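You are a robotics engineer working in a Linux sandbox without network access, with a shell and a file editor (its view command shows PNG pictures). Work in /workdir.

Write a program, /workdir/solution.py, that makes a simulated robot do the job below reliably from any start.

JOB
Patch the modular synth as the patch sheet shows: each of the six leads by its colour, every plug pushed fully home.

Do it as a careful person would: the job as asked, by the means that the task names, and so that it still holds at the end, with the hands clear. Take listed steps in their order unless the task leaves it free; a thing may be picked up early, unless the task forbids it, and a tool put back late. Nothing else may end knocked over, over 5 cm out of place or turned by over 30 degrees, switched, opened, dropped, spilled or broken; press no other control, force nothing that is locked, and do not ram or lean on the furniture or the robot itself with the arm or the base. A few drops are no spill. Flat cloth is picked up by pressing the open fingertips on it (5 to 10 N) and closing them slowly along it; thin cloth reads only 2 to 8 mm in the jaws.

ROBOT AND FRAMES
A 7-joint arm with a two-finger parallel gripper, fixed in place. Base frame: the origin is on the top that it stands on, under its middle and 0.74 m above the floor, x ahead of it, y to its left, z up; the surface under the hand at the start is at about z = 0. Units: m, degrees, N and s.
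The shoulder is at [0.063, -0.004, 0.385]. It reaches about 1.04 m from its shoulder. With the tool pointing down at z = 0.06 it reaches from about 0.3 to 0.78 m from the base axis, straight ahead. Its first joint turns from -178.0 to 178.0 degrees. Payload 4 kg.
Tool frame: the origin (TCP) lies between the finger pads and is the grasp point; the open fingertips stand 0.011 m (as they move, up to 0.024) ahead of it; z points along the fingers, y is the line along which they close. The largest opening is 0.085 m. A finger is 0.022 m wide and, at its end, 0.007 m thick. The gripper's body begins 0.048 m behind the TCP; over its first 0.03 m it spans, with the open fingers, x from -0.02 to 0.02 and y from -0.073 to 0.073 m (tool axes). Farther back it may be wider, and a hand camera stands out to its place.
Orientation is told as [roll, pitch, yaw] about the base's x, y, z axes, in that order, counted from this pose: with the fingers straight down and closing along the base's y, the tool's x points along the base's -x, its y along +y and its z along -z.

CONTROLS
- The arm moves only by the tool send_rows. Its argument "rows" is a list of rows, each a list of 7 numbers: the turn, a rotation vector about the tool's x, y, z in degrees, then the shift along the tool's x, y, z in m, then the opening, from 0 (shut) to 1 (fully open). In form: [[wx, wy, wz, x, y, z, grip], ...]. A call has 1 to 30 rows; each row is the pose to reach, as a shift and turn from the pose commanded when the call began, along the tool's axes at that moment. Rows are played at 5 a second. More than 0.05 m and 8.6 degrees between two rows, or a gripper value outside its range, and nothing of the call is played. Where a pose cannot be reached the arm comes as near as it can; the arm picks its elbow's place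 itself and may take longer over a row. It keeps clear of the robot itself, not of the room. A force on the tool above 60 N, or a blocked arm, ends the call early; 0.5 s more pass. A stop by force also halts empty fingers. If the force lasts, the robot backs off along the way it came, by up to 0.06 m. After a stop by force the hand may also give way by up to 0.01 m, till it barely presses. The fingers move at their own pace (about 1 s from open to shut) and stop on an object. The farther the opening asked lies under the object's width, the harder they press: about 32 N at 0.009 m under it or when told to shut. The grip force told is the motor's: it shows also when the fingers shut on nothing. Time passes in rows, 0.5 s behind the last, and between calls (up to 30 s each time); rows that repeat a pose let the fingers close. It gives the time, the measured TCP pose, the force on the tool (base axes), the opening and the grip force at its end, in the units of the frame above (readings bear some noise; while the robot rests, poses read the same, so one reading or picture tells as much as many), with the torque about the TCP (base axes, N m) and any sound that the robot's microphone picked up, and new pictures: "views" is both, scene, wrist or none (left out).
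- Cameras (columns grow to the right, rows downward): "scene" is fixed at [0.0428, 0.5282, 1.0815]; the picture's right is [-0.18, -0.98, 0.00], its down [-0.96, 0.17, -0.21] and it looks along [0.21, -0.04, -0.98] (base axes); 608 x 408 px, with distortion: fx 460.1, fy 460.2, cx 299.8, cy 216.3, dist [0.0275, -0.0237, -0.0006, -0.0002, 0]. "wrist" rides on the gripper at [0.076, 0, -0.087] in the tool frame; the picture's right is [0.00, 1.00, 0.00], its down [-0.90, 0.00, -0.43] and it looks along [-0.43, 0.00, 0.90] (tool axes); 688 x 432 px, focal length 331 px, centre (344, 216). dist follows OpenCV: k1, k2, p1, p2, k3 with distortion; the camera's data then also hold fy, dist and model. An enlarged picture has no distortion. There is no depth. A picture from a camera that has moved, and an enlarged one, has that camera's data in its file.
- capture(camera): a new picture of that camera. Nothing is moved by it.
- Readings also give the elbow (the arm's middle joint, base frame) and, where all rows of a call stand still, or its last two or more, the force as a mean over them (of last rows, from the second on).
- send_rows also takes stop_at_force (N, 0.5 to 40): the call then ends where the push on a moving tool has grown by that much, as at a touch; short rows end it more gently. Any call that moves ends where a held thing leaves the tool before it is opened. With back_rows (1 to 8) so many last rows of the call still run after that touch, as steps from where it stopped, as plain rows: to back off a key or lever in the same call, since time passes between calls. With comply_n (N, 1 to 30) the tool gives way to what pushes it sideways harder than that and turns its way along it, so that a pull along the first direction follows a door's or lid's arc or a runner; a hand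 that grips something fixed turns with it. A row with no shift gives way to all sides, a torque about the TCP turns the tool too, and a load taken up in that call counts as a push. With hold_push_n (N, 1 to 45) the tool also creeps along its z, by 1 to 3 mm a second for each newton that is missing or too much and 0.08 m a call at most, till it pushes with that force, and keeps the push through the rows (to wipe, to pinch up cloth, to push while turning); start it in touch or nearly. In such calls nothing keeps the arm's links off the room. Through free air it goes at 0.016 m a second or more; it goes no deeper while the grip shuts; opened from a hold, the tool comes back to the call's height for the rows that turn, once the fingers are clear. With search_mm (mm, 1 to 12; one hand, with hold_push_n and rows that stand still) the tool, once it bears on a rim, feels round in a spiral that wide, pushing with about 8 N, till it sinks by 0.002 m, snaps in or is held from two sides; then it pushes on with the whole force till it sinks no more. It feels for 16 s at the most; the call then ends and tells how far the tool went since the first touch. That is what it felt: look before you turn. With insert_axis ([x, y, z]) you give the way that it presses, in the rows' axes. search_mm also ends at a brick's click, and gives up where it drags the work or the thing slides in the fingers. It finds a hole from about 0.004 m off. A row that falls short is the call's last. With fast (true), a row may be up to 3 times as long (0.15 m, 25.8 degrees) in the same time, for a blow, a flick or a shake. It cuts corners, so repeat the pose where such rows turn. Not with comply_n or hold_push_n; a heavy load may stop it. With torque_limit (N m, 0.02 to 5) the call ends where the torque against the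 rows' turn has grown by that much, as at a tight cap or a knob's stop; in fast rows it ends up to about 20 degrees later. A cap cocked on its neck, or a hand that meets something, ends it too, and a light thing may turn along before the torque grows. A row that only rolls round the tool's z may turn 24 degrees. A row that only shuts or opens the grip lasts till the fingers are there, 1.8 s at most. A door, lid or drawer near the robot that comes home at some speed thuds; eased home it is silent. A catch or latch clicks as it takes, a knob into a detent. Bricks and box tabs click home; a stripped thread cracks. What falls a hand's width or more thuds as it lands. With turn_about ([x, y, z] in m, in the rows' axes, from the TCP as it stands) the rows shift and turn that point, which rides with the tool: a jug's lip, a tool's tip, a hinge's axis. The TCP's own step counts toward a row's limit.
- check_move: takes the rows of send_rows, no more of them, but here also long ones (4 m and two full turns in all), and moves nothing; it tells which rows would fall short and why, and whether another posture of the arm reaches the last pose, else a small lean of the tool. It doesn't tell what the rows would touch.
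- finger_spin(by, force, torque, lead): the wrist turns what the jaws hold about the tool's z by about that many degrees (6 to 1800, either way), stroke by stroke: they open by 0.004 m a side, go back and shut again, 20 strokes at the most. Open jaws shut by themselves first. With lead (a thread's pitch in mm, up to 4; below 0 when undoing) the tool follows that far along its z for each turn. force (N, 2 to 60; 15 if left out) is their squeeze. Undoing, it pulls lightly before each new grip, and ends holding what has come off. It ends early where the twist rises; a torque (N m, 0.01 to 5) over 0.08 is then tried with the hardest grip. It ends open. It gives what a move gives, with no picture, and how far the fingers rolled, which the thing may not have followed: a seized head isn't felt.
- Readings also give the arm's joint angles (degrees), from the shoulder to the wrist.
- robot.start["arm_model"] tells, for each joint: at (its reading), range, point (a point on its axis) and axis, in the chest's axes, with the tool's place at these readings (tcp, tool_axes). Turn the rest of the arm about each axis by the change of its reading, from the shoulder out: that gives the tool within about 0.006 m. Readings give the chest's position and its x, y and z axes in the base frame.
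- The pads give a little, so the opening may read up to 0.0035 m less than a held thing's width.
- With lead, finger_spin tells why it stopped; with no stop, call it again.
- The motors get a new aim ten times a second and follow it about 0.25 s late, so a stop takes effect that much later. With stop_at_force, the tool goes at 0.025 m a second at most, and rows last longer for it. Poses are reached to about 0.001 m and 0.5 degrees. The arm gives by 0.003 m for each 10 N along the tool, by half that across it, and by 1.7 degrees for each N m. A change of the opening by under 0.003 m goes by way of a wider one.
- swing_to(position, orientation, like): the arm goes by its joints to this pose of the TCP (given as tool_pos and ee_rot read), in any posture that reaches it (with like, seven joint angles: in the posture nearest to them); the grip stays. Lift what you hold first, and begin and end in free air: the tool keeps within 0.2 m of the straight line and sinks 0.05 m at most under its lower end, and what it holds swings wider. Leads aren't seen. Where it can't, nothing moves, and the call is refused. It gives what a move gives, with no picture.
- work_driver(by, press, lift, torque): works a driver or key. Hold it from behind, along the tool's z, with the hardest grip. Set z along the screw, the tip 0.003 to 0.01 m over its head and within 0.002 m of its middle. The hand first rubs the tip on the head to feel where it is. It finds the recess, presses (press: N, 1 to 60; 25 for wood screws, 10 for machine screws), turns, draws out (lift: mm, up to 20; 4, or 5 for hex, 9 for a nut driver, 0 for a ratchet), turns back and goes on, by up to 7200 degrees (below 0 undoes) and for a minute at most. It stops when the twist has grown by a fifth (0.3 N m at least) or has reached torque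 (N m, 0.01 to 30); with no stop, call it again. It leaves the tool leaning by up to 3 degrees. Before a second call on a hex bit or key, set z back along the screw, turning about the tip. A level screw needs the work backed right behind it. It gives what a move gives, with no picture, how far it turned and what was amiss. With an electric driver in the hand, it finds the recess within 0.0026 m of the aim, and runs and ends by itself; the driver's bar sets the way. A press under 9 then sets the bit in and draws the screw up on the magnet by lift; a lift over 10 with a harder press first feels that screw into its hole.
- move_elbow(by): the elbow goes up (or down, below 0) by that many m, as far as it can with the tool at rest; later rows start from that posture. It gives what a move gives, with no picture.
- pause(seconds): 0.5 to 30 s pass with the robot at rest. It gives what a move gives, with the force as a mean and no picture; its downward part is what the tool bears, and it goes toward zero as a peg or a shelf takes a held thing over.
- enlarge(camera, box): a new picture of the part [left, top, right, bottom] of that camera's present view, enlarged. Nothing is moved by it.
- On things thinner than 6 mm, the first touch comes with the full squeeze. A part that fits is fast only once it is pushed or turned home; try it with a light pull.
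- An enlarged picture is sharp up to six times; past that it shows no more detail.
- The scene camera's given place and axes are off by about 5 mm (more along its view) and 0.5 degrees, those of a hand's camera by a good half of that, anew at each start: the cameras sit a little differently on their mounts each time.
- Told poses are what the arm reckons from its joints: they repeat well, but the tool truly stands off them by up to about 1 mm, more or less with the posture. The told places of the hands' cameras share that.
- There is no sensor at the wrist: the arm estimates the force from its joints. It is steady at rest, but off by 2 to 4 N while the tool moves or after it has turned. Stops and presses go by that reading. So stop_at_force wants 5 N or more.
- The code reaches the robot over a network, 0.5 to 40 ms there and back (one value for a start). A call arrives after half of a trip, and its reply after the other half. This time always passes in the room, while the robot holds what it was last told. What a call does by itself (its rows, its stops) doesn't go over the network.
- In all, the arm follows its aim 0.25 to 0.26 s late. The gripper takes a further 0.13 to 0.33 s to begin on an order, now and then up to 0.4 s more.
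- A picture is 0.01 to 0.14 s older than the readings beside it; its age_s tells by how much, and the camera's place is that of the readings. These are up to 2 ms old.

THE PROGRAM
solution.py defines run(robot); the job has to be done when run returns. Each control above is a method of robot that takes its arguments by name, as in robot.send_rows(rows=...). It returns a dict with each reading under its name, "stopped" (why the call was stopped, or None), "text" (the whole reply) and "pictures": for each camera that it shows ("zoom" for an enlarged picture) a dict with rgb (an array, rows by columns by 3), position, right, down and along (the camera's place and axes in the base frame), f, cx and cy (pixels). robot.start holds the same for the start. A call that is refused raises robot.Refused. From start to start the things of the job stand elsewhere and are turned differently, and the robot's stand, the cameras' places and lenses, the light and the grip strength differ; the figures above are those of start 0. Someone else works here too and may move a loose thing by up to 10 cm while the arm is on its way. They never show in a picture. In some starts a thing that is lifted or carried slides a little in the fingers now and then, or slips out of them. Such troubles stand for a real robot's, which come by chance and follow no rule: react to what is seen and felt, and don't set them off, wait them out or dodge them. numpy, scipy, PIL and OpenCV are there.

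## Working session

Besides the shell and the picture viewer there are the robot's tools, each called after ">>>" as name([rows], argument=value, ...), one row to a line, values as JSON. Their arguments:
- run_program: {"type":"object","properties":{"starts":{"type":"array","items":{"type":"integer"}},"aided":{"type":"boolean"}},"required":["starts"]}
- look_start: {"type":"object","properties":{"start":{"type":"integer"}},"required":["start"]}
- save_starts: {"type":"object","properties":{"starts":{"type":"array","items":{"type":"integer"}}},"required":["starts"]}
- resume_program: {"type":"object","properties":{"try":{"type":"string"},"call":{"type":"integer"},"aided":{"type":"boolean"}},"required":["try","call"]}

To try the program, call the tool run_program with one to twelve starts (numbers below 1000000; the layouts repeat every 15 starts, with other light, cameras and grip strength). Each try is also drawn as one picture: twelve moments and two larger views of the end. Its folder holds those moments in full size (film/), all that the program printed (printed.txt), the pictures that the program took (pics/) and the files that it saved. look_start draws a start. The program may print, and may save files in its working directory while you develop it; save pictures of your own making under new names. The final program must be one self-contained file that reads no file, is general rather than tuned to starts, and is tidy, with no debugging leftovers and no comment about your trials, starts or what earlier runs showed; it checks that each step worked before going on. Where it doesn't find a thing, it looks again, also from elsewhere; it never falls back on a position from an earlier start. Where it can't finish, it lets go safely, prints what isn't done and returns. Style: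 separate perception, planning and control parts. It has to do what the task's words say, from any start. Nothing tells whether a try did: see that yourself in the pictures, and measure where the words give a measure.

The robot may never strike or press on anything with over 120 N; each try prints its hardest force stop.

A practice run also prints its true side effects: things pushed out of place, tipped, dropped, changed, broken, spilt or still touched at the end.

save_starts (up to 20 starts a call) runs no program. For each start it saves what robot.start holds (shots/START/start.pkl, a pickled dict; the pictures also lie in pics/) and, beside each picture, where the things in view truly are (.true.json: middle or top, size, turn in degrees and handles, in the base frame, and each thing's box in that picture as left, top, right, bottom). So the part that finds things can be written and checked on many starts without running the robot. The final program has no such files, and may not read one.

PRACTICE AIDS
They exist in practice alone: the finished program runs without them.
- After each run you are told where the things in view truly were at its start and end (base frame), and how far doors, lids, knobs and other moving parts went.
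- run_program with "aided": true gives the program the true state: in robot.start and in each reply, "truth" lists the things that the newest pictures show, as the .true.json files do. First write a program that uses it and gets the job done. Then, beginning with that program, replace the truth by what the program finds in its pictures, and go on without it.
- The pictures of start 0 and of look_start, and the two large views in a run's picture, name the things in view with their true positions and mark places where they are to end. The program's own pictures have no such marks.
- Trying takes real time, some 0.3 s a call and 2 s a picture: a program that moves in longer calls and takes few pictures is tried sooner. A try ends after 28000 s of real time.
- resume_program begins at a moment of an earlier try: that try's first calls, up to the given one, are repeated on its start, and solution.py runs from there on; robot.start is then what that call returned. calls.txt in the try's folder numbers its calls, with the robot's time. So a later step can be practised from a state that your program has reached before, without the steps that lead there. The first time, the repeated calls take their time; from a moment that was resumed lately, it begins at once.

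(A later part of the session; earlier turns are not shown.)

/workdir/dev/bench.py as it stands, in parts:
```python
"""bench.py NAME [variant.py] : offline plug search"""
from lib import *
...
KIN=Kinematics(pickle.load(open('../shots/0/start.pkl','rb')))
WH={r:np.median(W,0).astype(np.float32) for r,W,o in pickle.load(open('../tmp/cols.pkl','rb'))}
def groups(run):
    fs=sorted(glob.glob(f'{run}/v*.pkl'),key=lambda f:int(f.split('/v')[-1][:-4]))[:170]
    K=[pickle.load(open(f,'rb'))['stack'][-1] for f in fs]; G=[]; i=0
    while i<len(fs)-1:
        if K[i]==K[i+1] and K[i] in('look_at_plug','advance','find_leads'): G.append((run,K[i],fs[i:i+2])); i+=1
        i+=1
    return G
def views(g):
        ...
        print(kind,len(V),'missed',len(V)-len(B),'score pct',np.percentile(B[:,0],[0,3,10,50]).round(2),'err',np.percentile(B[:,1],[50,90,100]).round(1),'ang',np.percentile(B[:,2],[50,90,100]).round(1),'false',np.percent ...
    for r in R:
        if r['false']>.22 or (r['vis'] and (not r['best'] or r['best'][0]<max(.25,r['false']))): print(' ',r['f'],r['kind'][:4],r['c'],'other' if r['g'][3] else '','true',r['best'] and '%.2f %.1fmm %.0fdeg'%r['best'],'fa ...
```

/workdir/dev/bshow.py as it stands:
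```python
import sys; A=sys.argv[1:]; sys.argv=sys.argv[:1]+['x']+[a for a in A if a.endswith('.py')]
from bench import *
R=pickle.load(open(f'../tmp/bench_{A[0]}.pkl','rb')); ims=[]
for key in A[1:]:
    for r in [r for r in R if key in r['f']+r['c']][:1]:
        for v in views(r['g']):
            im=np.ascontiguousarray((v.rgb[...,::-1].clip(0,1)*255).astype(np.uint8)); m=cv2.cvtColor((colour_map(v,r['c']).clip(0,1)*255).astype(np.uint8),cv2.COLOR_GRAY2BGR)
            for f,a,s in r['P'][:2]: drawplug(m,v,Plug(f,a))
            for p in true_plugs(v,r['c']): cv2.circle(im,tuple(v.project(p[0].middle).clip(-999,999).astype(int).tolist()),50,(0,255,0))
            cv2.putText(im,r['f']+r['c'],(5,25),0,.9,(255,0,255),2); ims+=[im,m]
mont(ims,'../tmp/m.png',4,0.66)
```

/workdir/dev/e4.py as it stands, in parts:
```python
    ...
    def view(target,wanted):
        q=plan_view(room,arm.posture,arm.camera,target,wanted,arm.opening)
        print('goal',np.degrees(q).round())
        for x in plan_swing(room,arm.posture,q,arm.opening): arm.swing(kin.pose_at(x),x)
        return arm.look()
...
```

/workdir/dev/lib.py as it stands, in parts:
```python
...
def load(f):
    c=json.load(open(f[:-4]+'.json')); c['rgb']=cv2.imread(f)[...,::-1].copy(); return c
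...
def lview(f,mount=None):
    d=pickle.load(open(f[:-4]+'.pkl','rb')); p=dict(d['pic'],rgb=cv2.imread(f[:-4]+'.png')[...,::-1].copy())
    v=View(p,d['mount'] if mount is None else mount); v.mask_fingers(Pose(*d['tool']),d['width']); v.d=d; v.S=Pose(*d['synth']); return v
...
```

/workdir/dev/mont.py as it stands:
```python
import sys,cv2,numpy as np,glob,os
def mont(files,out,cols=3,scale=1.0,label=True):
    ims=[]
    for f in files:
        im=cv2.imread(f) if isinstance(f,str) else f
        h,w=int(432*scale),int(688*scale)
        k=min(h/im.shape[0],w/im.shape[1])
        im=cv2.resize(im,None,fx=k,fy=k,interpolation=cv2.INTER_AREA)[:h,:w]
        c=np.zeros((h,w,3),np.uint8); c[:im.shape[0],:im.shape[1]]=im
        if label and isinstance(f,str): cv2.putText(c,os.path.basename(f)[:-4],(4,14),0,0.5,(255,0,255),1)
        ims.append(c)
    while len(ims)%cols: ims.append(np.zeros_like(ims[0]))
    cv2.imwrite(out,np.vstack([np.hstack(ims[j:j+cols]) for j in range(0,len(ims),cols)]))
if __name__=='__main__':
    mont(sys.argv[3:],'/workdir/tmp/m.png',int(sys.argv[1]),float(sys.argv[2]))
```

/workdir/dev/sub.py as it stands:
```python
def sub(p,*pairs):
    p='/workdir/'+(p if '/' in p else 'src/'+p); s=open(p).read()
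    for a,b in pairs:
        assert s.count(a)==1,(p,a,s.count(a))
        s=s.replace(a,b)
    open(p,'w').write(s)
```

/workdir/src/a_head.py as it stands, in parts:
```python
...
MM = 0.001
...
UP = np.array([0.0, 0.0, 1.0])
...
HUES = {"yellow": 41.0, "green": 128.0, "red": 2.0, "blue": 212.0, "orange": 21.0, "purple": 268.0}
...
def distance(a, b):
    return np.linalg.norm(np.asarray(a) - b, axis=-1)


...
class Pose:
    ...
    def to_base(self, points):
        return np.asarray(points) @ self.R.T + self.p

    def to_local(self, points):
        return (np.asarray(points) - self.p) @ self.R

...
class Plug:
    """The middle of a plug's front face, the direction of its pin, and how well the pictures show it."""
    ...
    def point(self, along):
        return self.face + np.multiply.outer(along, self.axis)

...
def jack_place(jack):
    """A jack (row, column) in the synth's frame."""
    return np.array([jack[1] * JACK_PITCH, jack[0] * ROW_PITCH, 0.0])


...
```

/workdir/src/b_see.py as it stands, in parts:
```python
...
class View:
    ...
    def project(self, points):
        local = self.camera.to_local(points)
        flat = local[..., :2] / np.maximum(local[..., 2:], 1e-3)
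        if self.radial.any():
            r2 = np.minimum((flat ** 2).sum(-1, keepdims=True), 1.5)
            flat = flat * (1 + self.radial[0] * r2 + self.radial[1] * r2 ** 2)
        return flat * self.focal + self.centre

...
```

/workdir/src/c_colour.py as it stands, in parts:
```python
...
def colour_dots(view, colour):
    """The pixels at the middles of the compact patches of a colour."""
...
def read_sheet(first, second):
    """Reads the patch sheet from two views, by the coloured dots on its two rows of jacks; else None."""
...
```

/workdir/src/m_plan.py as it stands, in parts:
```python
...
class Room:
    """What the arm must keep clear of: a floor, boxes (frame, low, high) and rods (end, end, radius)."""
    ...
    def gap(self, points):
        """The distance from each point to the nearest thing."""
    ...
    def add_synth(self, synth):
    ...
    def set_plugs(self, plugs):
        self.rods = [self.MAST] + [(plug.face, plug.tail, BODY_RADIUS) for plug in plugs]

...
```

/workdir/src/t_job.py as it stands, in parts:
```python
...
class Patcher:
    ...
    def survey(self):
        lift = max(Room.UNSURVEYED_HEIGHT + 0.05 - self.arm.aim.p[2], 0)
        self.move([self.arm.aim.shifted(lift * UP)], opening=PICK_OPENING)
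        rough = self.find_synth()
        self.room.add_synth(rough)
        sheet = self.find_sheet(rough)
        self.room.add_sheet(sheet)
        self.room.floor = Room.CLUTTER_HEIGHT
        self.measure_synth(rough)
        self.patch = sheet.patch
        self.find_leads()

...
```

```bash
cd /workdir/dev; export OMP_NUM_THREADS=1 OPENBLAS_NUM_THREADS=1; python - <<'E'
s=open('bench.py').read()
s=s.replace("    for r in R:\n        if r['false']>.22","    V=[r for r in R if r['vis']]; good=[r for r in V if r['best'] and r['best'][1]<4.5 and r['best'][0]>max(.22,r['false'])]; print('GOOD',len(good),'of',len(V),'wrong first',sum(r['false']>max(.22,r['best'][0] if r['best'] else 0) for r in R))\n    for r in R:\n        if r['false']>.22")
open('bench.py','w').write(s)
E
cat > vb.py <<'E'
WB=True
LINES={"yellow": (35.5,44.5), "green": (125,135), "red": (2,3), "blue": (219,209), "orange": (13,25), "purple": (268,268)}
PA,PB,PK,PP,PT,PQ=[float(x) for x in os.environ.get('P').split(',')]
def colour_map(view, colour):
    rgb = cv2.GaussianBlur(view.rgb, (0, 0), 0.7)
    hue, saturation, value = cv2.split(cv2.cvtColor(rgb, cv2.COLOR_RGB2HSV))
    value=np.minimum(value/np.clip(np.percentile(value[::4,::4],99.8),PT,1),1)
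    pale,full=LINES[colour]
    off = (hue - pale-(full-pale)*saturation + 180) % 360 - 180
    others = (np.array([h for name, h in HUES.items() if name != colour]) - HUES[colour]) % 360
    leeway = np.where(off > 0, min(others.min(), 70), min(360 - others.max(), 70)) * 0.5
    chroma=saturation*value
    leeway=leeway*PP+PK/(chroma+0.02)
    low=value-chroma
    depth=1-((low+PA)/(value+PA))*((1+PB-value)/(1+PB-low))**PQ
    return (depth * np.exp(-np.abs(off / leeway) ** 3)).astype(np.float32)
import lib; lib.colour_map=colour_map
E
i=0; for p in 0.2,0.02,0.3,0.85,1,0.5 0.2,0.02,0.3,0.85,0.85,0.5 0.4,0.02,0.5,0.85,0.85,0.5 0.4,0.03,0.5,1,0.85,0.8; do i=$((i+1)); echo $p; P=$p python bench.py b$i vb.py | head -4; done
```

```text
0.2,0.02,0.3,0.85,1,0.5
find_leads 19 missed 1 score pct [0.42 0.45 0.48 0.52] err [2.2 3.2 4.2] ang [ 2.4  6.7 12.2] false [0.   0.02 0.23 0.27] n>.22 1
advance 80 missed 2 score pct [0.22 0.28 0.33 0.4 ] err [1.6 3.  4. ] ang [ 3.4  8.4 22.7] false [0.   0.19 0.23 0.29] n>.22 8
look_at_plug 115 missed 1 score pct [0.17 0.3  0.43 0.52] err [1.5 2.5 6. ] ang [ 1.4  7.4 15.6] false [0.   0.1  0.18 0.22] n>.22 1
GOOD 207 of 214 wrong first 5
0.2,0.02,0.3,0.85,0.85,0.5
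find_leads 19 missed 1 score pct [0.44 0.46 0.49 0.52] err [2.5 3.2 4.3] ang [ 2.7  7.  12.4] false [0.   0.02 0.26 0.31] n>.22 1
advance 80 missed 1 score pct [0.15 0.27 0.35 0.42] err [1.6 3.  4.3] ang [ 3.6  9.  22.7] false [0.   0.17 0.23 0.3 ] n>.22 5
look_at_plug 115 missed 0 score pct [0.2  0.37 0.43 0.52] err [1.5 2.4 3.5] ang [ 1.3  6.8 15.6] false [0.   0.09 0.15 0.23] n>.22 3
GOOD 210 of 214 wrong first 7
0.4,0.02,0.5,0.85,0.85,0.5
find_leads 19 missed 1 score pct [0.44 0.46 0.49 0.52] err [2.5 3.2 4.4] ang [ 2.3  7.  12.4] false [0.   0.02 0.23 0.3 ] n>.22 1
advance 80 missed 1 score pct [0.15 0.26 0.34 0.42] err [1.6 3.2 4.2] ang [ 3.6  9.  22.7] false [0.   0.16 0.22 0.3 ] n>.22 4
look_at_plug 115 missed 0 score pct [0.2  0.37 0.43 0.52] err [1.5 2.4 3.5] ang [ 1.4  7.2 15.6] false [0.   0.1  0.15 0.23] n>.22 2
GOOD 210 of 214 wrong first 4
0.4,0.03,0.5,1,0.85,0.8
find_leads 19 missed 1 score pct [0.44 0.47 0.5  0.52] err [2.4 3.3 4.3] ang [ 2.5  7.1 12.9] false [0.   0.02 0.24 0.27] n>.22 1
advance 80 missed 1 score pct [0.15 0.27 0.36 0.43] err [1.6 2.9 4. ] ang [ 3.8  8.7 22.7] false [0.   0.18 0.25 0.32] n>.22 7
look_at_plug 115 missed 0 score pct [0.2  0.38 0.44 0.52] err [1.5 2.5 3.5] ang [ 1.3  7.2 15.6] false [0.   0.12 0.18 0.26] n>.22 3
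GOOD 210 of 214 wrong first 8
```

```bash
cd /workdir/dev; export OMP_NUM_THREADS=1 OPENBLAS_NUM_THREADS=1; python - <<'E'
import pickle
for n in('base','b3'):
    R=pickle.load(open(f'../tmp/bench_{n}.pkl','rb'))
    V=[r for r in R if r['vis']]; good=[r for r in V if r['best'] and r['best'][1]<4.5 and r['best'][0]>max(.22,r['false'])]; print(n,'GOOD',len(good),'of',len(V),'wrong first',sum(r['false']>max(.22,r['best'][0] if r['best'] else 0) for r in R))
for r in R:
    if r['false']>.22 or (r['vis'] and (not r['best'] or r['best'][0]<max(.27,r['false']))): print(' ',r['f'],r['kind'][:4],r['c'],'other' if r['g'][3] else '','true',r['best'] and '%.2f %.1fmm %.0fdeg'%r['best'],'false %.2f'%r['false'])
E
```

```text
base GOOD 186 of 214 wrong first 13
b3 GOOD 210 of 214 wrong first 4
  017_start9/v170 look blue  true 0.20 1.8mm 5deg false 0.00
  019_start2315/v054 adva orange  true None false 0.00
  019_start3426/v250 adva red  true 0.38 0.5mm 2deg false 0.28
  019_start5648/v224 adva red  true 0.33 4.2mm 9deg false 0.26
  027_start403/v064 adva orange  true 0.26 2.4mm 1deg false 0.00
  027_start403/v078 adva orange  true 0.24 1.3mm 2deg false 0.00
  027_start403/v087 adva orange  true 0.15 1.6mm 4deg false 0.00
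  027_start403/v479 look orange other true None false 0.23
  032_start1043/v105 adva orange  true None false 0.30
  032_start51144/v021 find orange  true None false 0.30
  032_start51144/v324 look red  true 0.41 1.5mm 2deg false 0.22
  032_start51144/v105 adva red other true None false 0.30
```

```bash
cd /workdir/dev; export OMP_NUM_THREADS=1 OPENBLAS_NUM_THREADS=1; P=0.4,0.02,0.5,0.85,0.85,0.5 python bshow.py b3 1043/v105 51144/v021orange 51144/v105red 403/v479 vb.py
```

```text
(no output)
```

View /workdir/tmp/m.png

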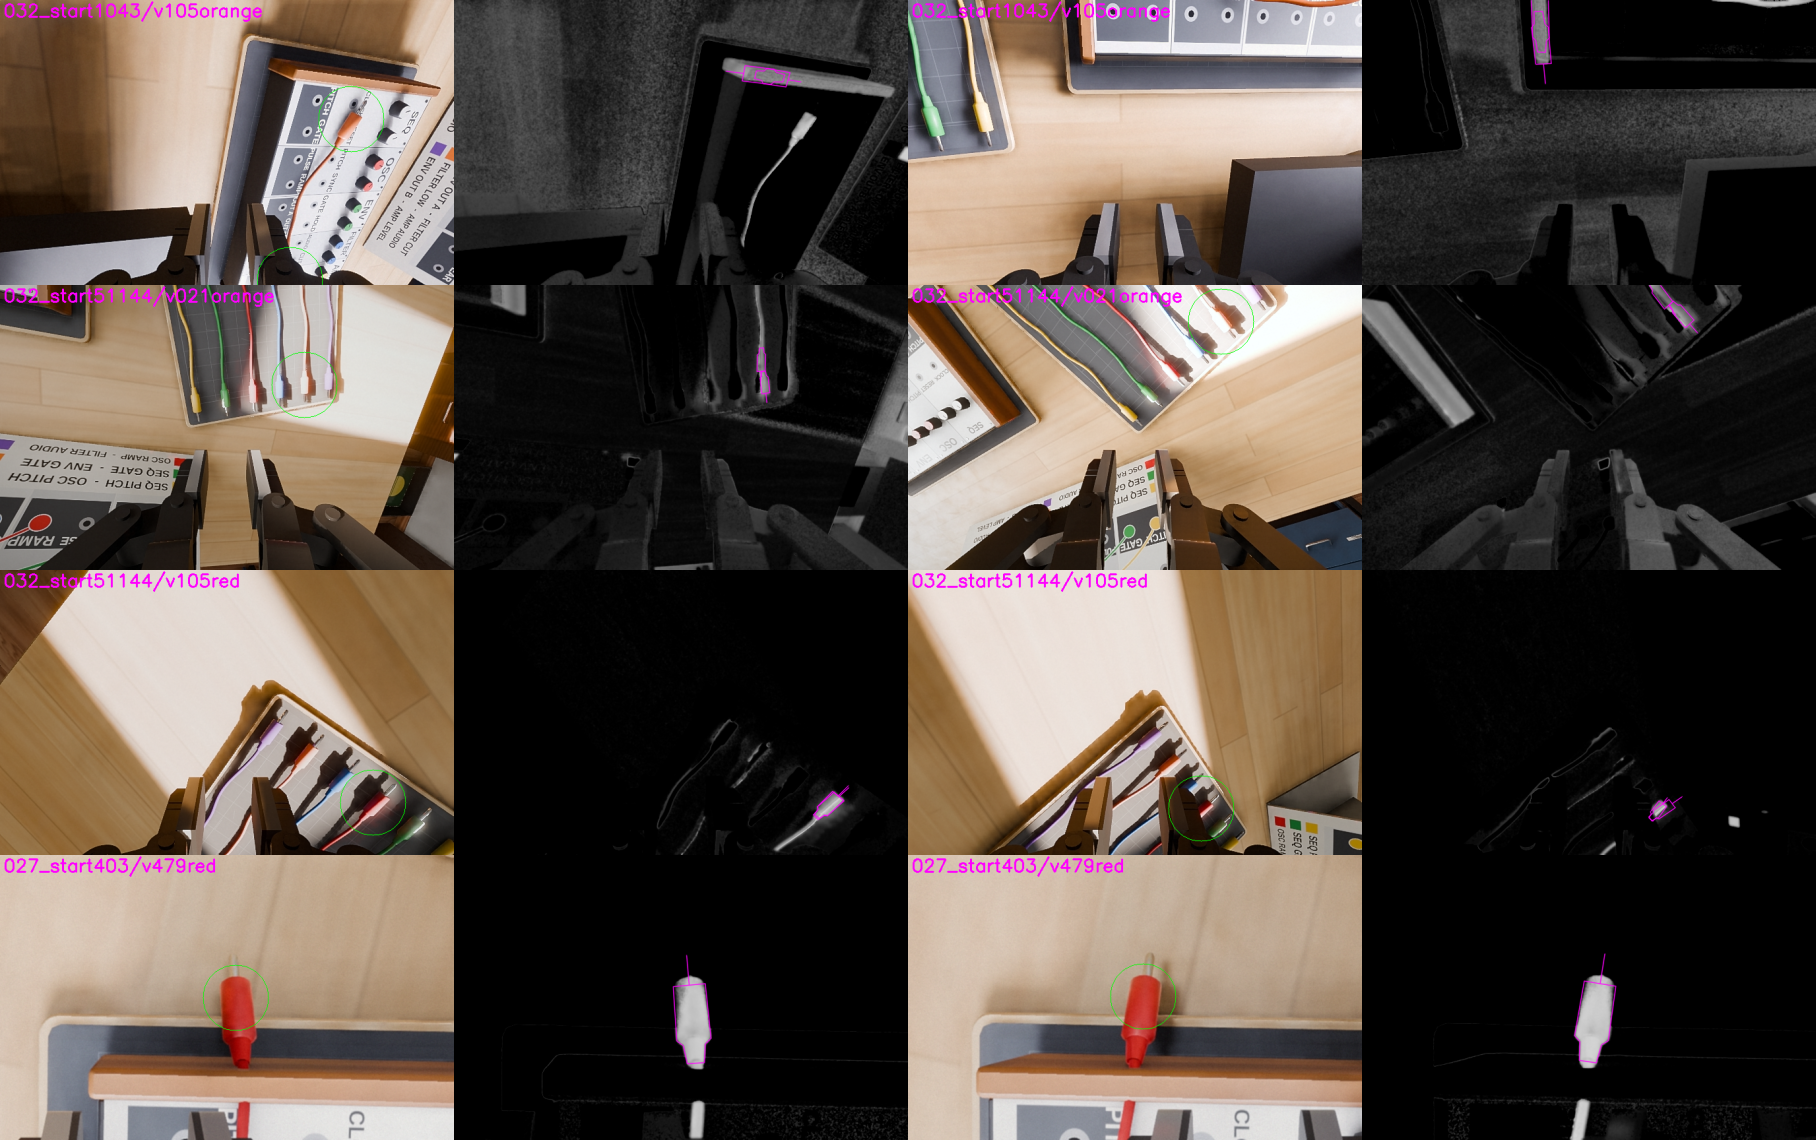

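```bash
cd /workdir/dev; export OMP_NUM_THREADS=1 OPENBLAS_NUM_THREADS=1; sed -n '/^class Room/,/def hand_gap/p' ../src/m_plan.py; cat > t_c12.py <<'E'
import sys; sys.argv=sys.argv[:1]+['x']
from bench import *
R=pickle.load(open('../tmp/bench_b3.pkl','rb')); T=[]
for r in R:
    if not r['P']: continue
    v=views(r['g'])[0]; S=v.S
    room=Room(KIN); room.add_synth(S); room.floor=0; room.set_plugs([Plug(S.to_base(jack_place(j)),-UP) for j in v.d['seated']])
    for f,a,s in r['P']:
        g=room.gap(Plug(f,a).point(np.array([-4,-12,-20])*MM))/MM
        if s==r['false'] and s>.17: print('false',r['f'],r['c'],round(s,2),g.round(1),(S.to_local(f)/MM).round())
        elif r['best'] and s==r['best'][0]: T.append(g)
T=np.array(T); print(np.sort(T.min(1))[:10],np.sort(T.max(1))[:10])
E
python t_c12.py
```

```text
class Room:
    """What the arm must keep clear of: a floor, boxes (frame, low, high) and rods (end, end, radius)."""

    UNSURVEYED_HEIGHT, CLUTTER_HEIGHT, LOOP_HEIGHT, CRUISE_HEIGHT = 0.33, 22 * MM, 0.11, 0.21
    STAND = (Pose(np.zeros(3), np.eye(3)), (-0.11, -0.16, -1.0), (0.138, 0.24, 0.103))
    MAST = (np.array([-0.05, 0.17, 0.1]), np.array([-0.05, 0.17, 1.2]), 0.04)

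    def __init__(self, kinematics):
        self.kinematics = kinematics
        self.floor = self.UNSURVEYED_HEIGHT
        self.boxes = {"stand": self.STAND}
        self.rods = [self.MAST]

    def gap(self, points):
        """The distance from each point to the nearest thing."""
        gap = points[..., 2] - self.floor
        for frame, low, high in self.boxes.values():
            local = frame.to_local(points)
            out = np.maximum(np.subtract(low, local), local - high)
            gap = np.minimum(gap, np.linalg.norm(np.maximum(out, 0), axis=-1) + np.minimum(out.max(-1), 0))
        for a, b, radius in self.rods:
            gap = np.minimum(gap, segment_gap(points, a, b) - radius)
        return gap

    def hand_gap(self, p, R, opening):
false 019_start3426/v250 red 0.28 [ 6.9 11.6 16.3] [-28.   4.   4.]
false 019_start5648/v224 red 0.26 [ 6.8 11.7 16.5] [-28.  11.   5.]
false 023_start208/v108 blue 0.18 [10.8 17.5 24.3] [156.  92.  25.]
false 027_start403/v032 yellow 0.18 [11.4 10.7 10. ] [-101.  205.  -44.]
false 027_start403/v332 yellow 0.22 [48.9 49.3 49.8] [-124.   -5.   -7.]
false 027_start403/v479 orange 0.23 [38.7 39.  37.3] [-26.  59.  45.]
false 032_start1043/v044 orange 0.2 [28.3 25.3 22.3] [-43.  -7.  27.]
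false 032_start1043/v105 orange 0.3 [2.  2.1 2.3] [-18.   4.   6.]
false 032_start1043/v125 red 0.18 [4.9 5.2 5.6] [ 8. 42.  5.]
false 032_start51112/v286 orange 0.18 [0.1 2.2 5.1] [-23.  16.   2.]
false 032_start51144/v021 orange 0.3 [11.2 11.  10.9] [-320.  151.  -45.]
false 032_start51144/v111 orange 0.2 [13.7 13.3 12.8] [-291.   64.  -42.]
false 032_start51144/v306 red 0.22 [31.5 29.7 28. ] [-248.  201.  -24.]
false 032_start51144/v324 red 0.22 [32.7 30.4 28.1] [-248.  201.  -22.]
false 032_start51144/v455 green 0.22 [9.9 9.6 9.3] [-143.   -8.  -46.]
false 032_start51144/v061 red 0.2 [31.2 31.3 31.4] [-254.  201.  -25.]
false 032_start51144/v105 red 0.3 [14.3 18.3 22.2] [-242.  205.  -44.]
[1.8062 2.8994 2.9013 3.4311 3.713  3.7635 3.8527 3.9036 4.0683 4.2748] [3.0553 3.167  4.1656 4.342  4.3441 4.3571 4.5901 4.6243 4.6727 4.6861]
```

```bash
cd /workdir; sed -n '/def hand_gap/,/^def /p' src/m_plan.py; cat dev/t_h3.py dev/t_h4.py dev/t_sheet.py dev/t_insp.py dev/full.py dev/log.py mk.sh; grep -n "HUES\[" src/*.py; grep -n "View(" src/*.py
```

```text
    def hand_gap(self, p, R, opening):
        balls = hand_balls(opening)
        return (self.gap(p[:, None] + balls[:, :3] @ R.transpose(0, 2, 1)) - balls[:, 3]).min(1)

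    def arm_gap(self, q):
        """The gap that the links keep from the room, and the hand from the robot's own column and upper arm."""
        p, R, joints, _ = self.kinematics.forward(q)
        shoulder, elbow, wrist = joints[:, 1:2], joints[:, 3:4], joints[:, 5:6]
        share = np.linspace(0, 1, 6)[:, None]
        links = np.concatenate([elbow + share * (wrist - elbow), elbow + 0.75 * share * (shoulder - elbow)], 1)
        balls = hand_balls(0.0)[::2]
        hand = p[:, None] + balls[:, :3] @ R.transpose(0, 2, 1)
        own = np.minimum(segment_gap(hand, shoulder * [1, 1, 0], shoulder), segment_gap(hand, shoulder, elbow))
        return np.minimum(self.gap(links).min(1) - 0.06, (own - balls[:, 3]).min(1) - 0.07)

    def allows(self, q, opening, margin=0.0):
        p, R, _, _ = self.kinematics.forward(q)
        return (self.kinematics.leeway(q) > 0) & (self.arm_gap(q) > 0) & (self.hand_gap(p, R, opening) > margin)

    def add_synth(self, synth):
        (left, right), (front, back) = PANEL_U, PANEL_V
        self.boxes["panel"] = (synth, (left, front - 2 * MM, -1.0), (right, back + 2 * MM, 0.0))
        for name, u in (("left cheek", left - CHEEK_WIDTH), ("right cheek", right)):
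            self.boxes[name] = (synth, (u, front - 4 * MM, -1.0), (u + CHEEK_WIDTH, back + 4 * MM, CHEEK_HEIGHT))
        low, high = (left - TRAY_RIM, front - TRAY_RIM), (right + TRAY_RIM, back + TRAY_RIM)
        self.boxes["tray"] = (synth, (*low, -1.0), (*high, TRAY_HEIGHT - PANEL_HEIGHT))
        reach = KNOB_RADIUS + 1 * MM
        self.boxes["knobs"] = (synth, (left, KNOB_V - reach, 0.0), (right, KNOB_V + reach, KNOB_HEIGHT + 1 * MM))
        self.boxes["unseen side"] = (synth, (right + 45 * MM, -0.3, -1.0), (1.0, 0.5, 25 * MM))

    def add_sheet(self, sheet):
        low, high = np.array([(-1.0, -2.7, -4.0), (COLUMNS, 5.4, 0.0)]) * sheet.pitch
        self.boxes["sheet"] = (sheet.frame, low - 12 * MM, high + 12 * MM)

    def set_plugs(self, plugs):
        self.rods = [self.MAST] + [(plug.face, plug.tail, BODY_RADIUS) for plug in plugs]

    def with_floor(self, floor):
        room = copy.copy(self)
        room.floor = floor
        return room

    def with_loops(self):
        """The room with the space over the panel shut off, where the leads stand in loops."""
        room = copy.copy(self)
        if "panel" in self.boxes:
            synth, low, high = self.boxes["panel"]
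            loops = (synth, np.subtract(low, 40 * MM), np.add(high, (40 * MM, 0, self.LOOP_HEIGHT)))
            room.boxes = dict(self.boxes, loops=loops)
        return room


SWIVELS = np.array([-50, -35, -20, -10, 0, 10, 20, 35, 50]) * DEG


def posture_cost(kinematics, q, current):
from lib import *
ims=[]
for f in sys.argv[1:]:
    v=lview(f); v.visible[:]=1; c=v.d['colour']; tool=Pose(*v.d['tool']); g=Plug(*v.d['held'])
    h=PlugFinder([v],c).in_hand(g,tool)
    print(f,c,'c',h.point(-.009)*1000,'pitch',np.arctan2(h.axis[0],h.axis[2])/DEG,'score',h.score,'guess',g.point(-.009)*1000)
    im=bgr(v); drawplug(im,v,h.carried_by(tool)); n=f'../tmp/h{len(ims)}.png'; cv2.imwrite(n,im); ims.append(n)
os.system('python mont.py 4 0.6 '+' '.join(ims))
from lib import *
from multiprocessing import Pool
cv2.setNumThreads(1)
def one(f):
    d=pickle.load(open(f,'rb'))
    if 'look_at_grip' not in d['stack'] or d.get('held') is None: return None
    v=lview(f); c=v.d['colour']; tool=Pose(*v.d['tool']); g=Plug(*v.d['held']).carried_by(tool)
    pts=g.point(-np.linspace(0,BODY_LENGTH,24))[None]
    s={k:float(v.sample(colour_map(v,k),pts).mean()) for k in HUES}
    o=max((k for k in HUES if k!=c),key=s.get)
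    return s[c],s[o],c,o,f
fs=[f for r in ('016','017','018','019','023','024','026','027') for f in sorted(glob.glob(f'../runs/{r}_*/v*.pkl'))]
R=[r for r in Pool(4).map(one,fs,20) if r]
print(len(R))
for r in sorted(R,key=lambda r:r[0]-r[1])[:15]: print('%.2f %.2f'%r[:2],*r[2:])
print()
for r in sorted(R,key=lambda r:r[0])[:8]: print('%.2f %.2f'%r[:2],*r[2:])
from lib import *
a,b=[lview(f'../runs/{sys.argv[1]}/v{int(k):03d}.pkl') for k in sys.argv[2:4]]
ims=[]
for v in (a,b):
    im=cv2.resize(bgr(v),None,fx=2,fy=2)
    for c in HUES:
        for p in colour_dots(v,c): cv2.putText(im,c[0],tuple((p*2+[-4,4]).astype(int).tolist()),0,0.5,(255,255,255),2); cv2.putText(im,c[0],tuple((p*2+[-4,4]).astype(int).tolist()),0,0.5,(0,0,0),1)
    ims.append(im)
cv2.imwrite('../tmp/m.png',np.vstack(ims))
dots=[crossings(a, colour_dots(a, c), b, colour_dots(b, c), 9 * MM) for c in HUES]
dots = [points[(points[:, 2] > 0.03) & (points[:, 2] < 0.35)] for points in dots]
for c,d in zip(HUES,dots): print(c,d.round(3).tolist())
R=dot_rows(dots); print(len(R)); 
for r in R: print(r.round(3).tolist())
print(read_sheet(a,b))
from lib import *
PATCH=dict(yellow=((0,0),(1,2)),green=((0,1),(1,4)),red=((0,3),(1,6)),blue=((0,4),(1,7)),orange=((0,7),(1,8)),purple=((0,5),(1,9)))
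ims=[]
for r in sys.argv[1:]:
    fs=[f for f in sorted(glob.glob(f'../runs/{r}/v*.pkl')) if 'inspect_all' in pickle.load(open(f,'rb'))['stack']][-6:]
    pos,neg=[],[]
    for h in (0,1):
        V=[lview(f) for f in fs[3*h:3*h+3]]; S=V[0].S; ims+=[bgr(v) for v in V]
        for c in HUES:
            F=PlugFinder(V,c)
            for j in JACKS:
                if j[1]//5!=h or (j not in PATCH[c] and any(j in p for p in PATCH.values())): continue
                m=S.to_base(jack_place(j)); p=F.at_jack(m)
                col=[float(v.sample(mp,Plug(m,-UP).point(np.array([[-.003,-.008,-.013,-.018]]))) [...,0].min()) for v,mp in zip(V,F.maps)]
                (pos if j in PATCH[c] else neg).append((round(p.score,2),round((p.face-m)[2]/MM,1),c,j,np.round(sorted(col),2).tolist()))
    print(r); print(' pos',*sorted(pos)[:3],'zmax',max(p[1] for p in pos)); print(' neg',*sorted(neg)[::-1][:3])
mont(ims[:6],'../tmp/m.png',3,0.9)
_adv=Patcher.advance
def _a(s,colour):
    save_state(s,f'{s.robot.n:03d}',colour=colour); return _adv(s,colour)
Patcher.advance=_a
np.set_printoptions(precision=4,suppress=True,linewidth=200)
_LOG=open('log.txt','a'); _J=[None]
def L(*a): print(*a,file=_LOG,flush=True)
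def _S(): return _J[0].synth if _J[0] is not None and _J[0].synth is not None else Pose(np.zeros(3),np.eye(3))
def _mm(p): return '('+' '.join(f'{x*1000:.1f}' for x in p)+')'
def _f(x):
    S=_S()
    if isinstance(x,Plug):
        if np.linalg.norm(x.face)<0.07: return f"Held[c{_mm(x.point(-.009))} pitch{np.arctan2(x.axis[0],x.axis[2])/DEG:.1f} yaw{np.arcsin(x.axis[1])/DEG:.1f} s{x.score:.2f}]"
        l=x.seen_from(S); return f"Plug[c{_mm(l.point(-.009))} az{azimuth_of(l.axis)/DEG%360:.0f} dip{-np.arcsin(l.axis[2])/DEG:.0f} s{x.score:.2f}]"
    if isinstance(x,Transfer): return f"Transfer[c{x.cost:.1f} slant{x.grasp.slant/DEG:.0f} skew{x.grasp.skew/DEG:.0f} lean{(x.lean-azimuth_of(S.R[:,0]))/DEG%360:.0f} {np.degrees(x.posture).round().astype(int)}]"
    if isinstance(x,Pose): return f"Pose[{x.p} {azimuth_of(x.R[:,0])/DEG:.1f}]"
    if isinstance(x,Sheet): return f"Sheet[{x.frame.p} {x.pitch:.4f} {x.patch}]"
    if isinstance(x,(list,tuple)): return '['+', '.join(map(_f,x[:4]))+']'
    if isinstance(x,float): return f'{x:.4f}'
    if isinstance(x,(str,int,np.ndarray,type(None),np.bool_,set)): return str(x)
    return type(x).__name__
def _truth(T,colour):
    S=_S(); tool=_J[0].arm.pose
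    for t in T:
        if colour and t['name']==colour+' patch plug':
            c=tool.to_local(t['centre']); dip=90-t.get('tilt',0); extra=''
            if np.linalg.norm(c)<0.06:
                A=[heading((t['yaw']+90+k)*DEG,-dip*DEG)@tool.R for k in (0,180)]
                extra=f"tool c{_mm(c)} "+' | '.join(f"pitch{np.arctan2(a[0],a[2])/DEG:.1f} yaw{np.arcsin(a[1])/DEG:.1f}" for a in A if a[0]>-0.2)
            elif dip>85 and abs(S.to_local(t['centre'])[2]-0.009)<0.002 and 'inspect' not in _STACK: continue
            L(f"        true {colour} c{_mm(S.to_local(t['centre']))} az{(t['yaw']+90-azimuth_of(S.R[:,0])/DEG)%180:.0f}|{(t['yaw']+90-azimuth_of(S.R[:,0])/DEG)%180+180:.0f} dip{dip}",extra)
class Logged:
    def __init__(s,r):
        s._r=r; s.start=r.start; s.Refused=r.Refused; s.n=0; s.truth=r.start.get('truth'); s.colour=None; s.last=r.start
    def __getattr__(s,name):
        f=getattr(s._r,name)
        def g(**kw):
            import pickle
            try: r=f(**kw)
            except s.Refused as e:
                L('   REFUSED',name,e); raise
            s.n+=1
            if 'tool_pos' in r:
                s.last=r
                extra=[l for l in r['text'].split('\n') if not l.startswith(('clock','tool_pos','ee_rot','contact_f','mean f','moment','gripper_w','grip_f','joint','elbow','chest'))]
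                L(f"      #{s.n} {name}{len(kw['rows']) if 'rows' in kw else ''} t={r['clock']} p={_mm(_S().to_local(r['tool_pos']))} F={r['contact_force']} w={r['gripper_width']} q={[round(x) for x in r['joint angles']]}",*extra)
            else: L(f"      #{s.n} {name}")
            if r.get('pictures'):
                k,pic=next(iter(r['pictures'].items())); j=_J[0]
                cv2.imwrite(f'v{s.n:03d}.png',np.asarray(pic['rgb'])[...,::-1])
                pickle.dump(dict(pic={a:b for a,b in pic.items() if a!='rgb'},kind=k,truth=r.get('truth'),colour=s.colour,tool=(j.arm.pose.p,j.arm.pose.R),width=j.arm.width,mount=j.arm.mount,synth=(_S().p,_S().R),stack=list(_STACK),seated=set(j.seated),held=_HELD[0]),open(f'v{s.n:03d}.pkl','wb'))
                if r.get('truth'): s.truth=r['truth']; _truth(r['truth'],s.colour)
            return r
        return g
_STACK=[]; _HELD=[None]
def _wrap(f,name):
    def g(*a,**k):
        import time
        t=time.process_time(); _STACK.append(name)
        for x in a:
            if isinstance(x,str) and x in HUES and _J[0]: _J[0].robot.colour=x
            if name=='look_at_grip' and isinstance(x,Plug): _HELD[0]=(x.face,x.axis)
        try: r=f(*a,**k)
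        except Setback as e:
            L(' '*len(_STACK)+name,'SETBACK',e); raise
        finally: _STACK.pop()
        L(' '*len(_STACK),name,*[_f(x) for x in a if isinstance(x,(str,tuple))],'->',_f((r-azimuth_of(_S().R[:,0]))/DEG%360 if name=='plan_lean' and r is not None else r),f'{time.process_time()-t:.1f}s')
        return r
    return g
for _n in ('plan_transfer','fit_synth','read_sheet','plan_lean'):
    if _n in globals(): globals()[_n]=_wrap(globals()[_n],_n)
for _n,_v in list(vars(Patcher).items()):
    if callable(_v) and not isinstance(_v,staticmethod) and _n not in ('__init__','go_to','views_of','rise','move','plug_in','fumbles_at','sightings','holds_plug','holds_something','free_jacks','is_patched'): setattr(Patcher,_n,_wrap(_v,_n))
_init=Patcher.__init__
def _i(s,robot):
    _init(s,Logged(robot)); _J[0]=s
Patcher.__init__=_i

def save_state(j,name,**extra):
    import pickle
    def enc(x):
        if isinstance(x,Pose): return ('Pose',x.p,x.R)
        if isinstance(x,Plug): return ('Plug',x.face,x.axis,x.score)
        if isinstance(x,dict): return {k:enc(v) for k,v in x.items()}
        if isinstance(x,tuple): return ('tuple',*map(enc,x))
        if isinstance(x,list): return list(map(enc,x))
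        return x
    d={k:enc(v) for k,v in vars(j).items() if k not in('robot','arm','kinematics','room')}
    pickle.dump(dict(j=d,room=enc(dict(floor=j.room.floor,boxes=j.room.boxes,rods=j.room.rods)),arm=enc(dict(aim=j.arm.aim,opening=j.arm.opening,mount=j.arm.mount)),reading=j.arm.reading,start=j.robot.start,n=j.robot.n,extra=enc(extra)),open(f'state_{name}.pkl','wb'))
    L('SAVED',name,'call',j.robot.n)
def load_state(robot,path):
    import pickle
    def dec(x):
        if isinstance(x,tuple): return Pose(*x[1:]) if x[0]=='Pose' else Plug(*x[1:]) if x[0]=='Plug' else tuple(map(dec,x[1:]))
        if isinstance(x,dict): return {k:dec(v) for k,v in x.items()}
        if isinstance(x,list): return list(map(dec,x))
        return x
    d=pickle.load(open(path,'rb'))
    class R:
        start=d['start']; Refused=robot.Refused
        def __getattr__(s,n): return getattr(robot,n)
    j=Patcher(R()); vars(j).update(dec(d['j'])); vars(j.room).update(dec(d['room'])); vars(j.arm).update(dec(d['arm'])); j.arm.reading=d['reading']; j.robot.n=d['n']
    return j,dec(d['extra'])
_gi=Grasp.__init__
def _g(s,room,plug,slant,skew):
    _gi(s,room,plug,slant,skew); s.slant,s.skew=slant,skew
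Grasp.__init__=_g
#!/bin/bash
cd /workdir; cat src/[a-y]_*.py dev/log.py "$@" > solution.py; python -m py_compile solution.py
src/c_colour.py:6:    off = (hue * (1 - 0.17 * burnt) - HUES[colour] + 180) % 360 - 180
src/c_colour.py:7:    others = (np.array([h for name, h in HUES.items() if name != colour]) - HUES[colour]) % 360
src/r_ctl.py:18:        self.lens = View(robot.start["pictures"]["wrist"])
src/r_ctl.py:74:        return View(self.robot.capture(camera="scene")["pictures"]["scene"])
src/r_ctl.py:99:        view = View(picture, self.mount)
src/t_job.py:70:        views = [View(picture) for picture in self.robot.start["pictures"].values()]
```

```bash
cd /workdir/dev; export OMP_NUM_THREADS=1 OPENBLAS_NUM_THREADS=1; cat > t_c13.py <<'E'
from lib import *
from multiprocessing import Pool
cv2.setNumThreads(1)
WH={r:np.median(W,0).astype(np.float32) for r,W,o in pickle.load(open('../tmp/cols.pkl','rb'))}
PATCH=dict(yellow=((0,0),(1,2)),green=((0,1),(1,4)),red=((0,3),(1,6)),blue=((0,4),(1,7)),orange=((0,7),(1,8)),purple=((0,5),(1,9)))
def one(run):
    fs=sorted(glob.glob(f'{run}/v*.pkl'),key=lambda f:int(f.split('/v')[-1][:-4]))
    D=[pickle.load(open(f,'rb')) for f in fs]; A=[];B=[]
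    sh=[f for f,d in zip(fs,D) if 'find_sheet' in d['stack']]
    V=[lview(f) for f in sh]; sheet=None
    for a,b in itertools.combinations(V,2):
        sheet=sheet or read_sheet(a,b)
    if sheet:
        for v in V:
            for c in HUES:
                dots=colour_dots(v,c)
                for row,col in PATCH[c]:
                    px=v.project(sheet.frame.to_base([col*sheet.pitch,row*sheet.pitch*40/28,0]))
                    if len(dots) and distance(dots,px).min()<8:
                        x,y=dots[np.argmin(distance(dots,px))].round().astype(int); A.append((c,*(v.rgb[y-1:y+2,x-1:x+2].mean((0,1))/WH[run])))
    for f,d in zip(fs,D):
        if d['stack'][-1]=='look_at_plug' and d['colour']=='purple':
            v=lview(f); m=colour_map(v,'purple'); m=cv2.erode((m>0.3*m.max()).astype(np.uint8),np.ones((11,11)))
            px=cv2.GaussianBlur(v.rgb,(0,0),.7)[m>0]
            if len(px): B+=[('purple',*(x/WH[run])) for x in px[np.random.randint(len(px),size=30)]]
    return run,sh,A,B,[(f,d['stack'][-1],'inspect_all' in d['stack']) for f,d in zip(fs,D)]
R=Pool(2).map(one,list(WH)); pickle.dump({r[0]:r[4] for r in R},open('../tmp/index.pkl','wb'))
COL=dict(red=(0,0,255),orange=(0,150,255),yellow=(0,200,200),green=(0,180,0),blue=(255,80,0),purple=(200,0,160))
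ims=[]
for k in (2,3):
    im=np.full((420,1500,3),255,np.uint8)
    def X(h): h=(h+30)%360-30; return int(np.interp(h,(-30,70,330),(0,700,1499)))
    for h in [*range(-20,71,10),*range(90,330,20)]: cv2.line(im,(X(h),0),(X(h),400),(220,220,220)); cv2.putText(im,str(h),(X(h)-10,415),0,.4,(0,0,0))
    o=[x for r in R for x in r[k]]
    hsv=cv2.cvtColor(np.array([x[1:] for x in o],np.float32)[None],cv2.COLOR_RGB2HSV)[0]
    for x,(h,s,v) in zip(o,hsv): cv2.circle(im,(X(h),int(400-400*s)),2 if k==2 else 1,COL[x[0]],-1)
    ims.append(im)
cv2.imwrite('../tmp/m.png',np.vstack(ims))
E
python t_c13.py; (cat vb.py; echo "WB=False") > vc.py; P=0.4,0.02,0.5,0.85,0.85,0.5 python bench.py c1 vc.py | head -4
```

```text
find_leads 19 missed 1 score pct [0.41 0.43 0.47 0.51] err [2.1 3.2 4.3] ang [ 2.6  6.5 11.2] false [0.   0.02 0.25 0.3 ] n>.22 1
advance 80 missed 1 score pct [0.16 0.27 0.34 0.41] err [1.6 2.9 4. ] ang [ 3.5  8.4 22.6] false [0.   0.17 0.25 0.29] n>.22 6
look_at_plug 115 missed 0 score pct [0.2  0.36 0.42 0.52] err [1.5 2.5 4.8] ang [ 1.4  7.2 21. ] false [0.   0.1  0.16 0.37] n>.22 4
GOOD 209 of 214 wrong first 7
```

View /workdir/tmp/m.png

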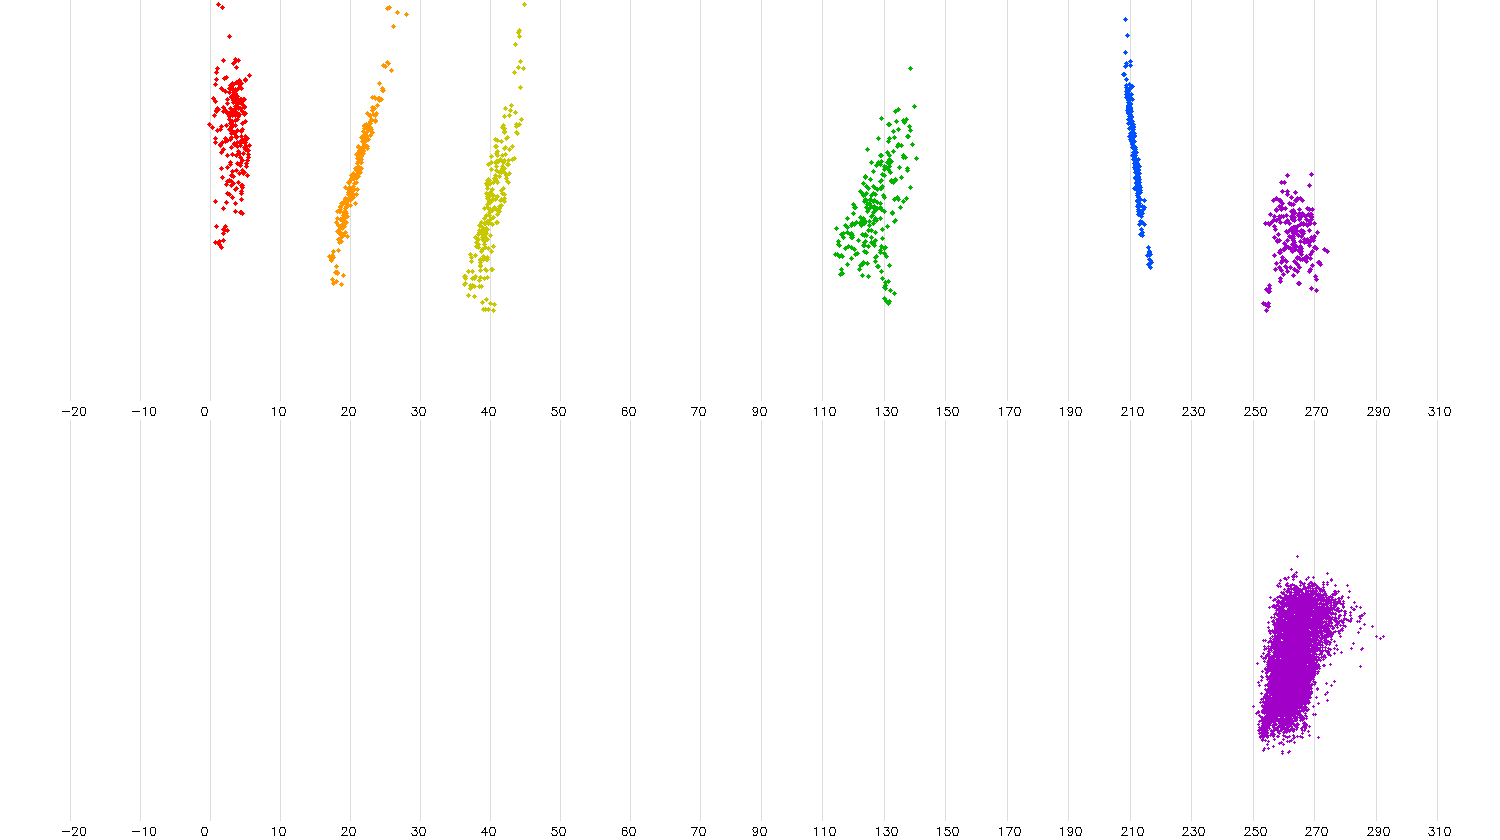

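```bash
cd /workdir; cp -r src tmp/src_v1; cd dev; cat sub.py; python - <<'E'
from sub import sub
import re
sub('a_head',('''# Hue of each lead, in degrees.
HUES = {"yellow": 41.0, "green": 128.0, "red": 2.0, "blue": 212.0, "orange": 21.0, "purple": 268.0}
''','''# The hue of each lead in degrees: where the light washes it out, and where it shows in full.
HUES = {"yellow": (35.5, 44.5), "green": (123, 137), "red": (2, 3),
        "blue": (219, 209), "orange": (13, 25), "purple": (260, 272)}
'''))
E
grep -n HUES ../src/a_head.py
```

```text
def sub(p,*pairs):
    p='/workdir/'+(p if '/' in p else 'src/'+p); s=open(p).read()
    for a,b in pairs:
        assert s.count(a)==1,(p,a,s.count(a))
        s=s.replace(a,b)
    open(p,'w').write(s)
21:HUES = {"yellow": 41.0, "green": 128.0, "red": 2.0, "blue": 212.0, "orange": 21.0, "purple": 268.0}Traceback (most recent call last):
  File "<stdin>", line 3, in <module>
  File "/workdir/dev/sub.py", line 2, in sub
    p='/workdir/'+(p if '/' in p else 'src/'+p); s=open(p).read()
                                                   ~~~~^^^
FileNotFoundError: [Errno 2] No such file or directory: '/workdir/src/a_head'
```

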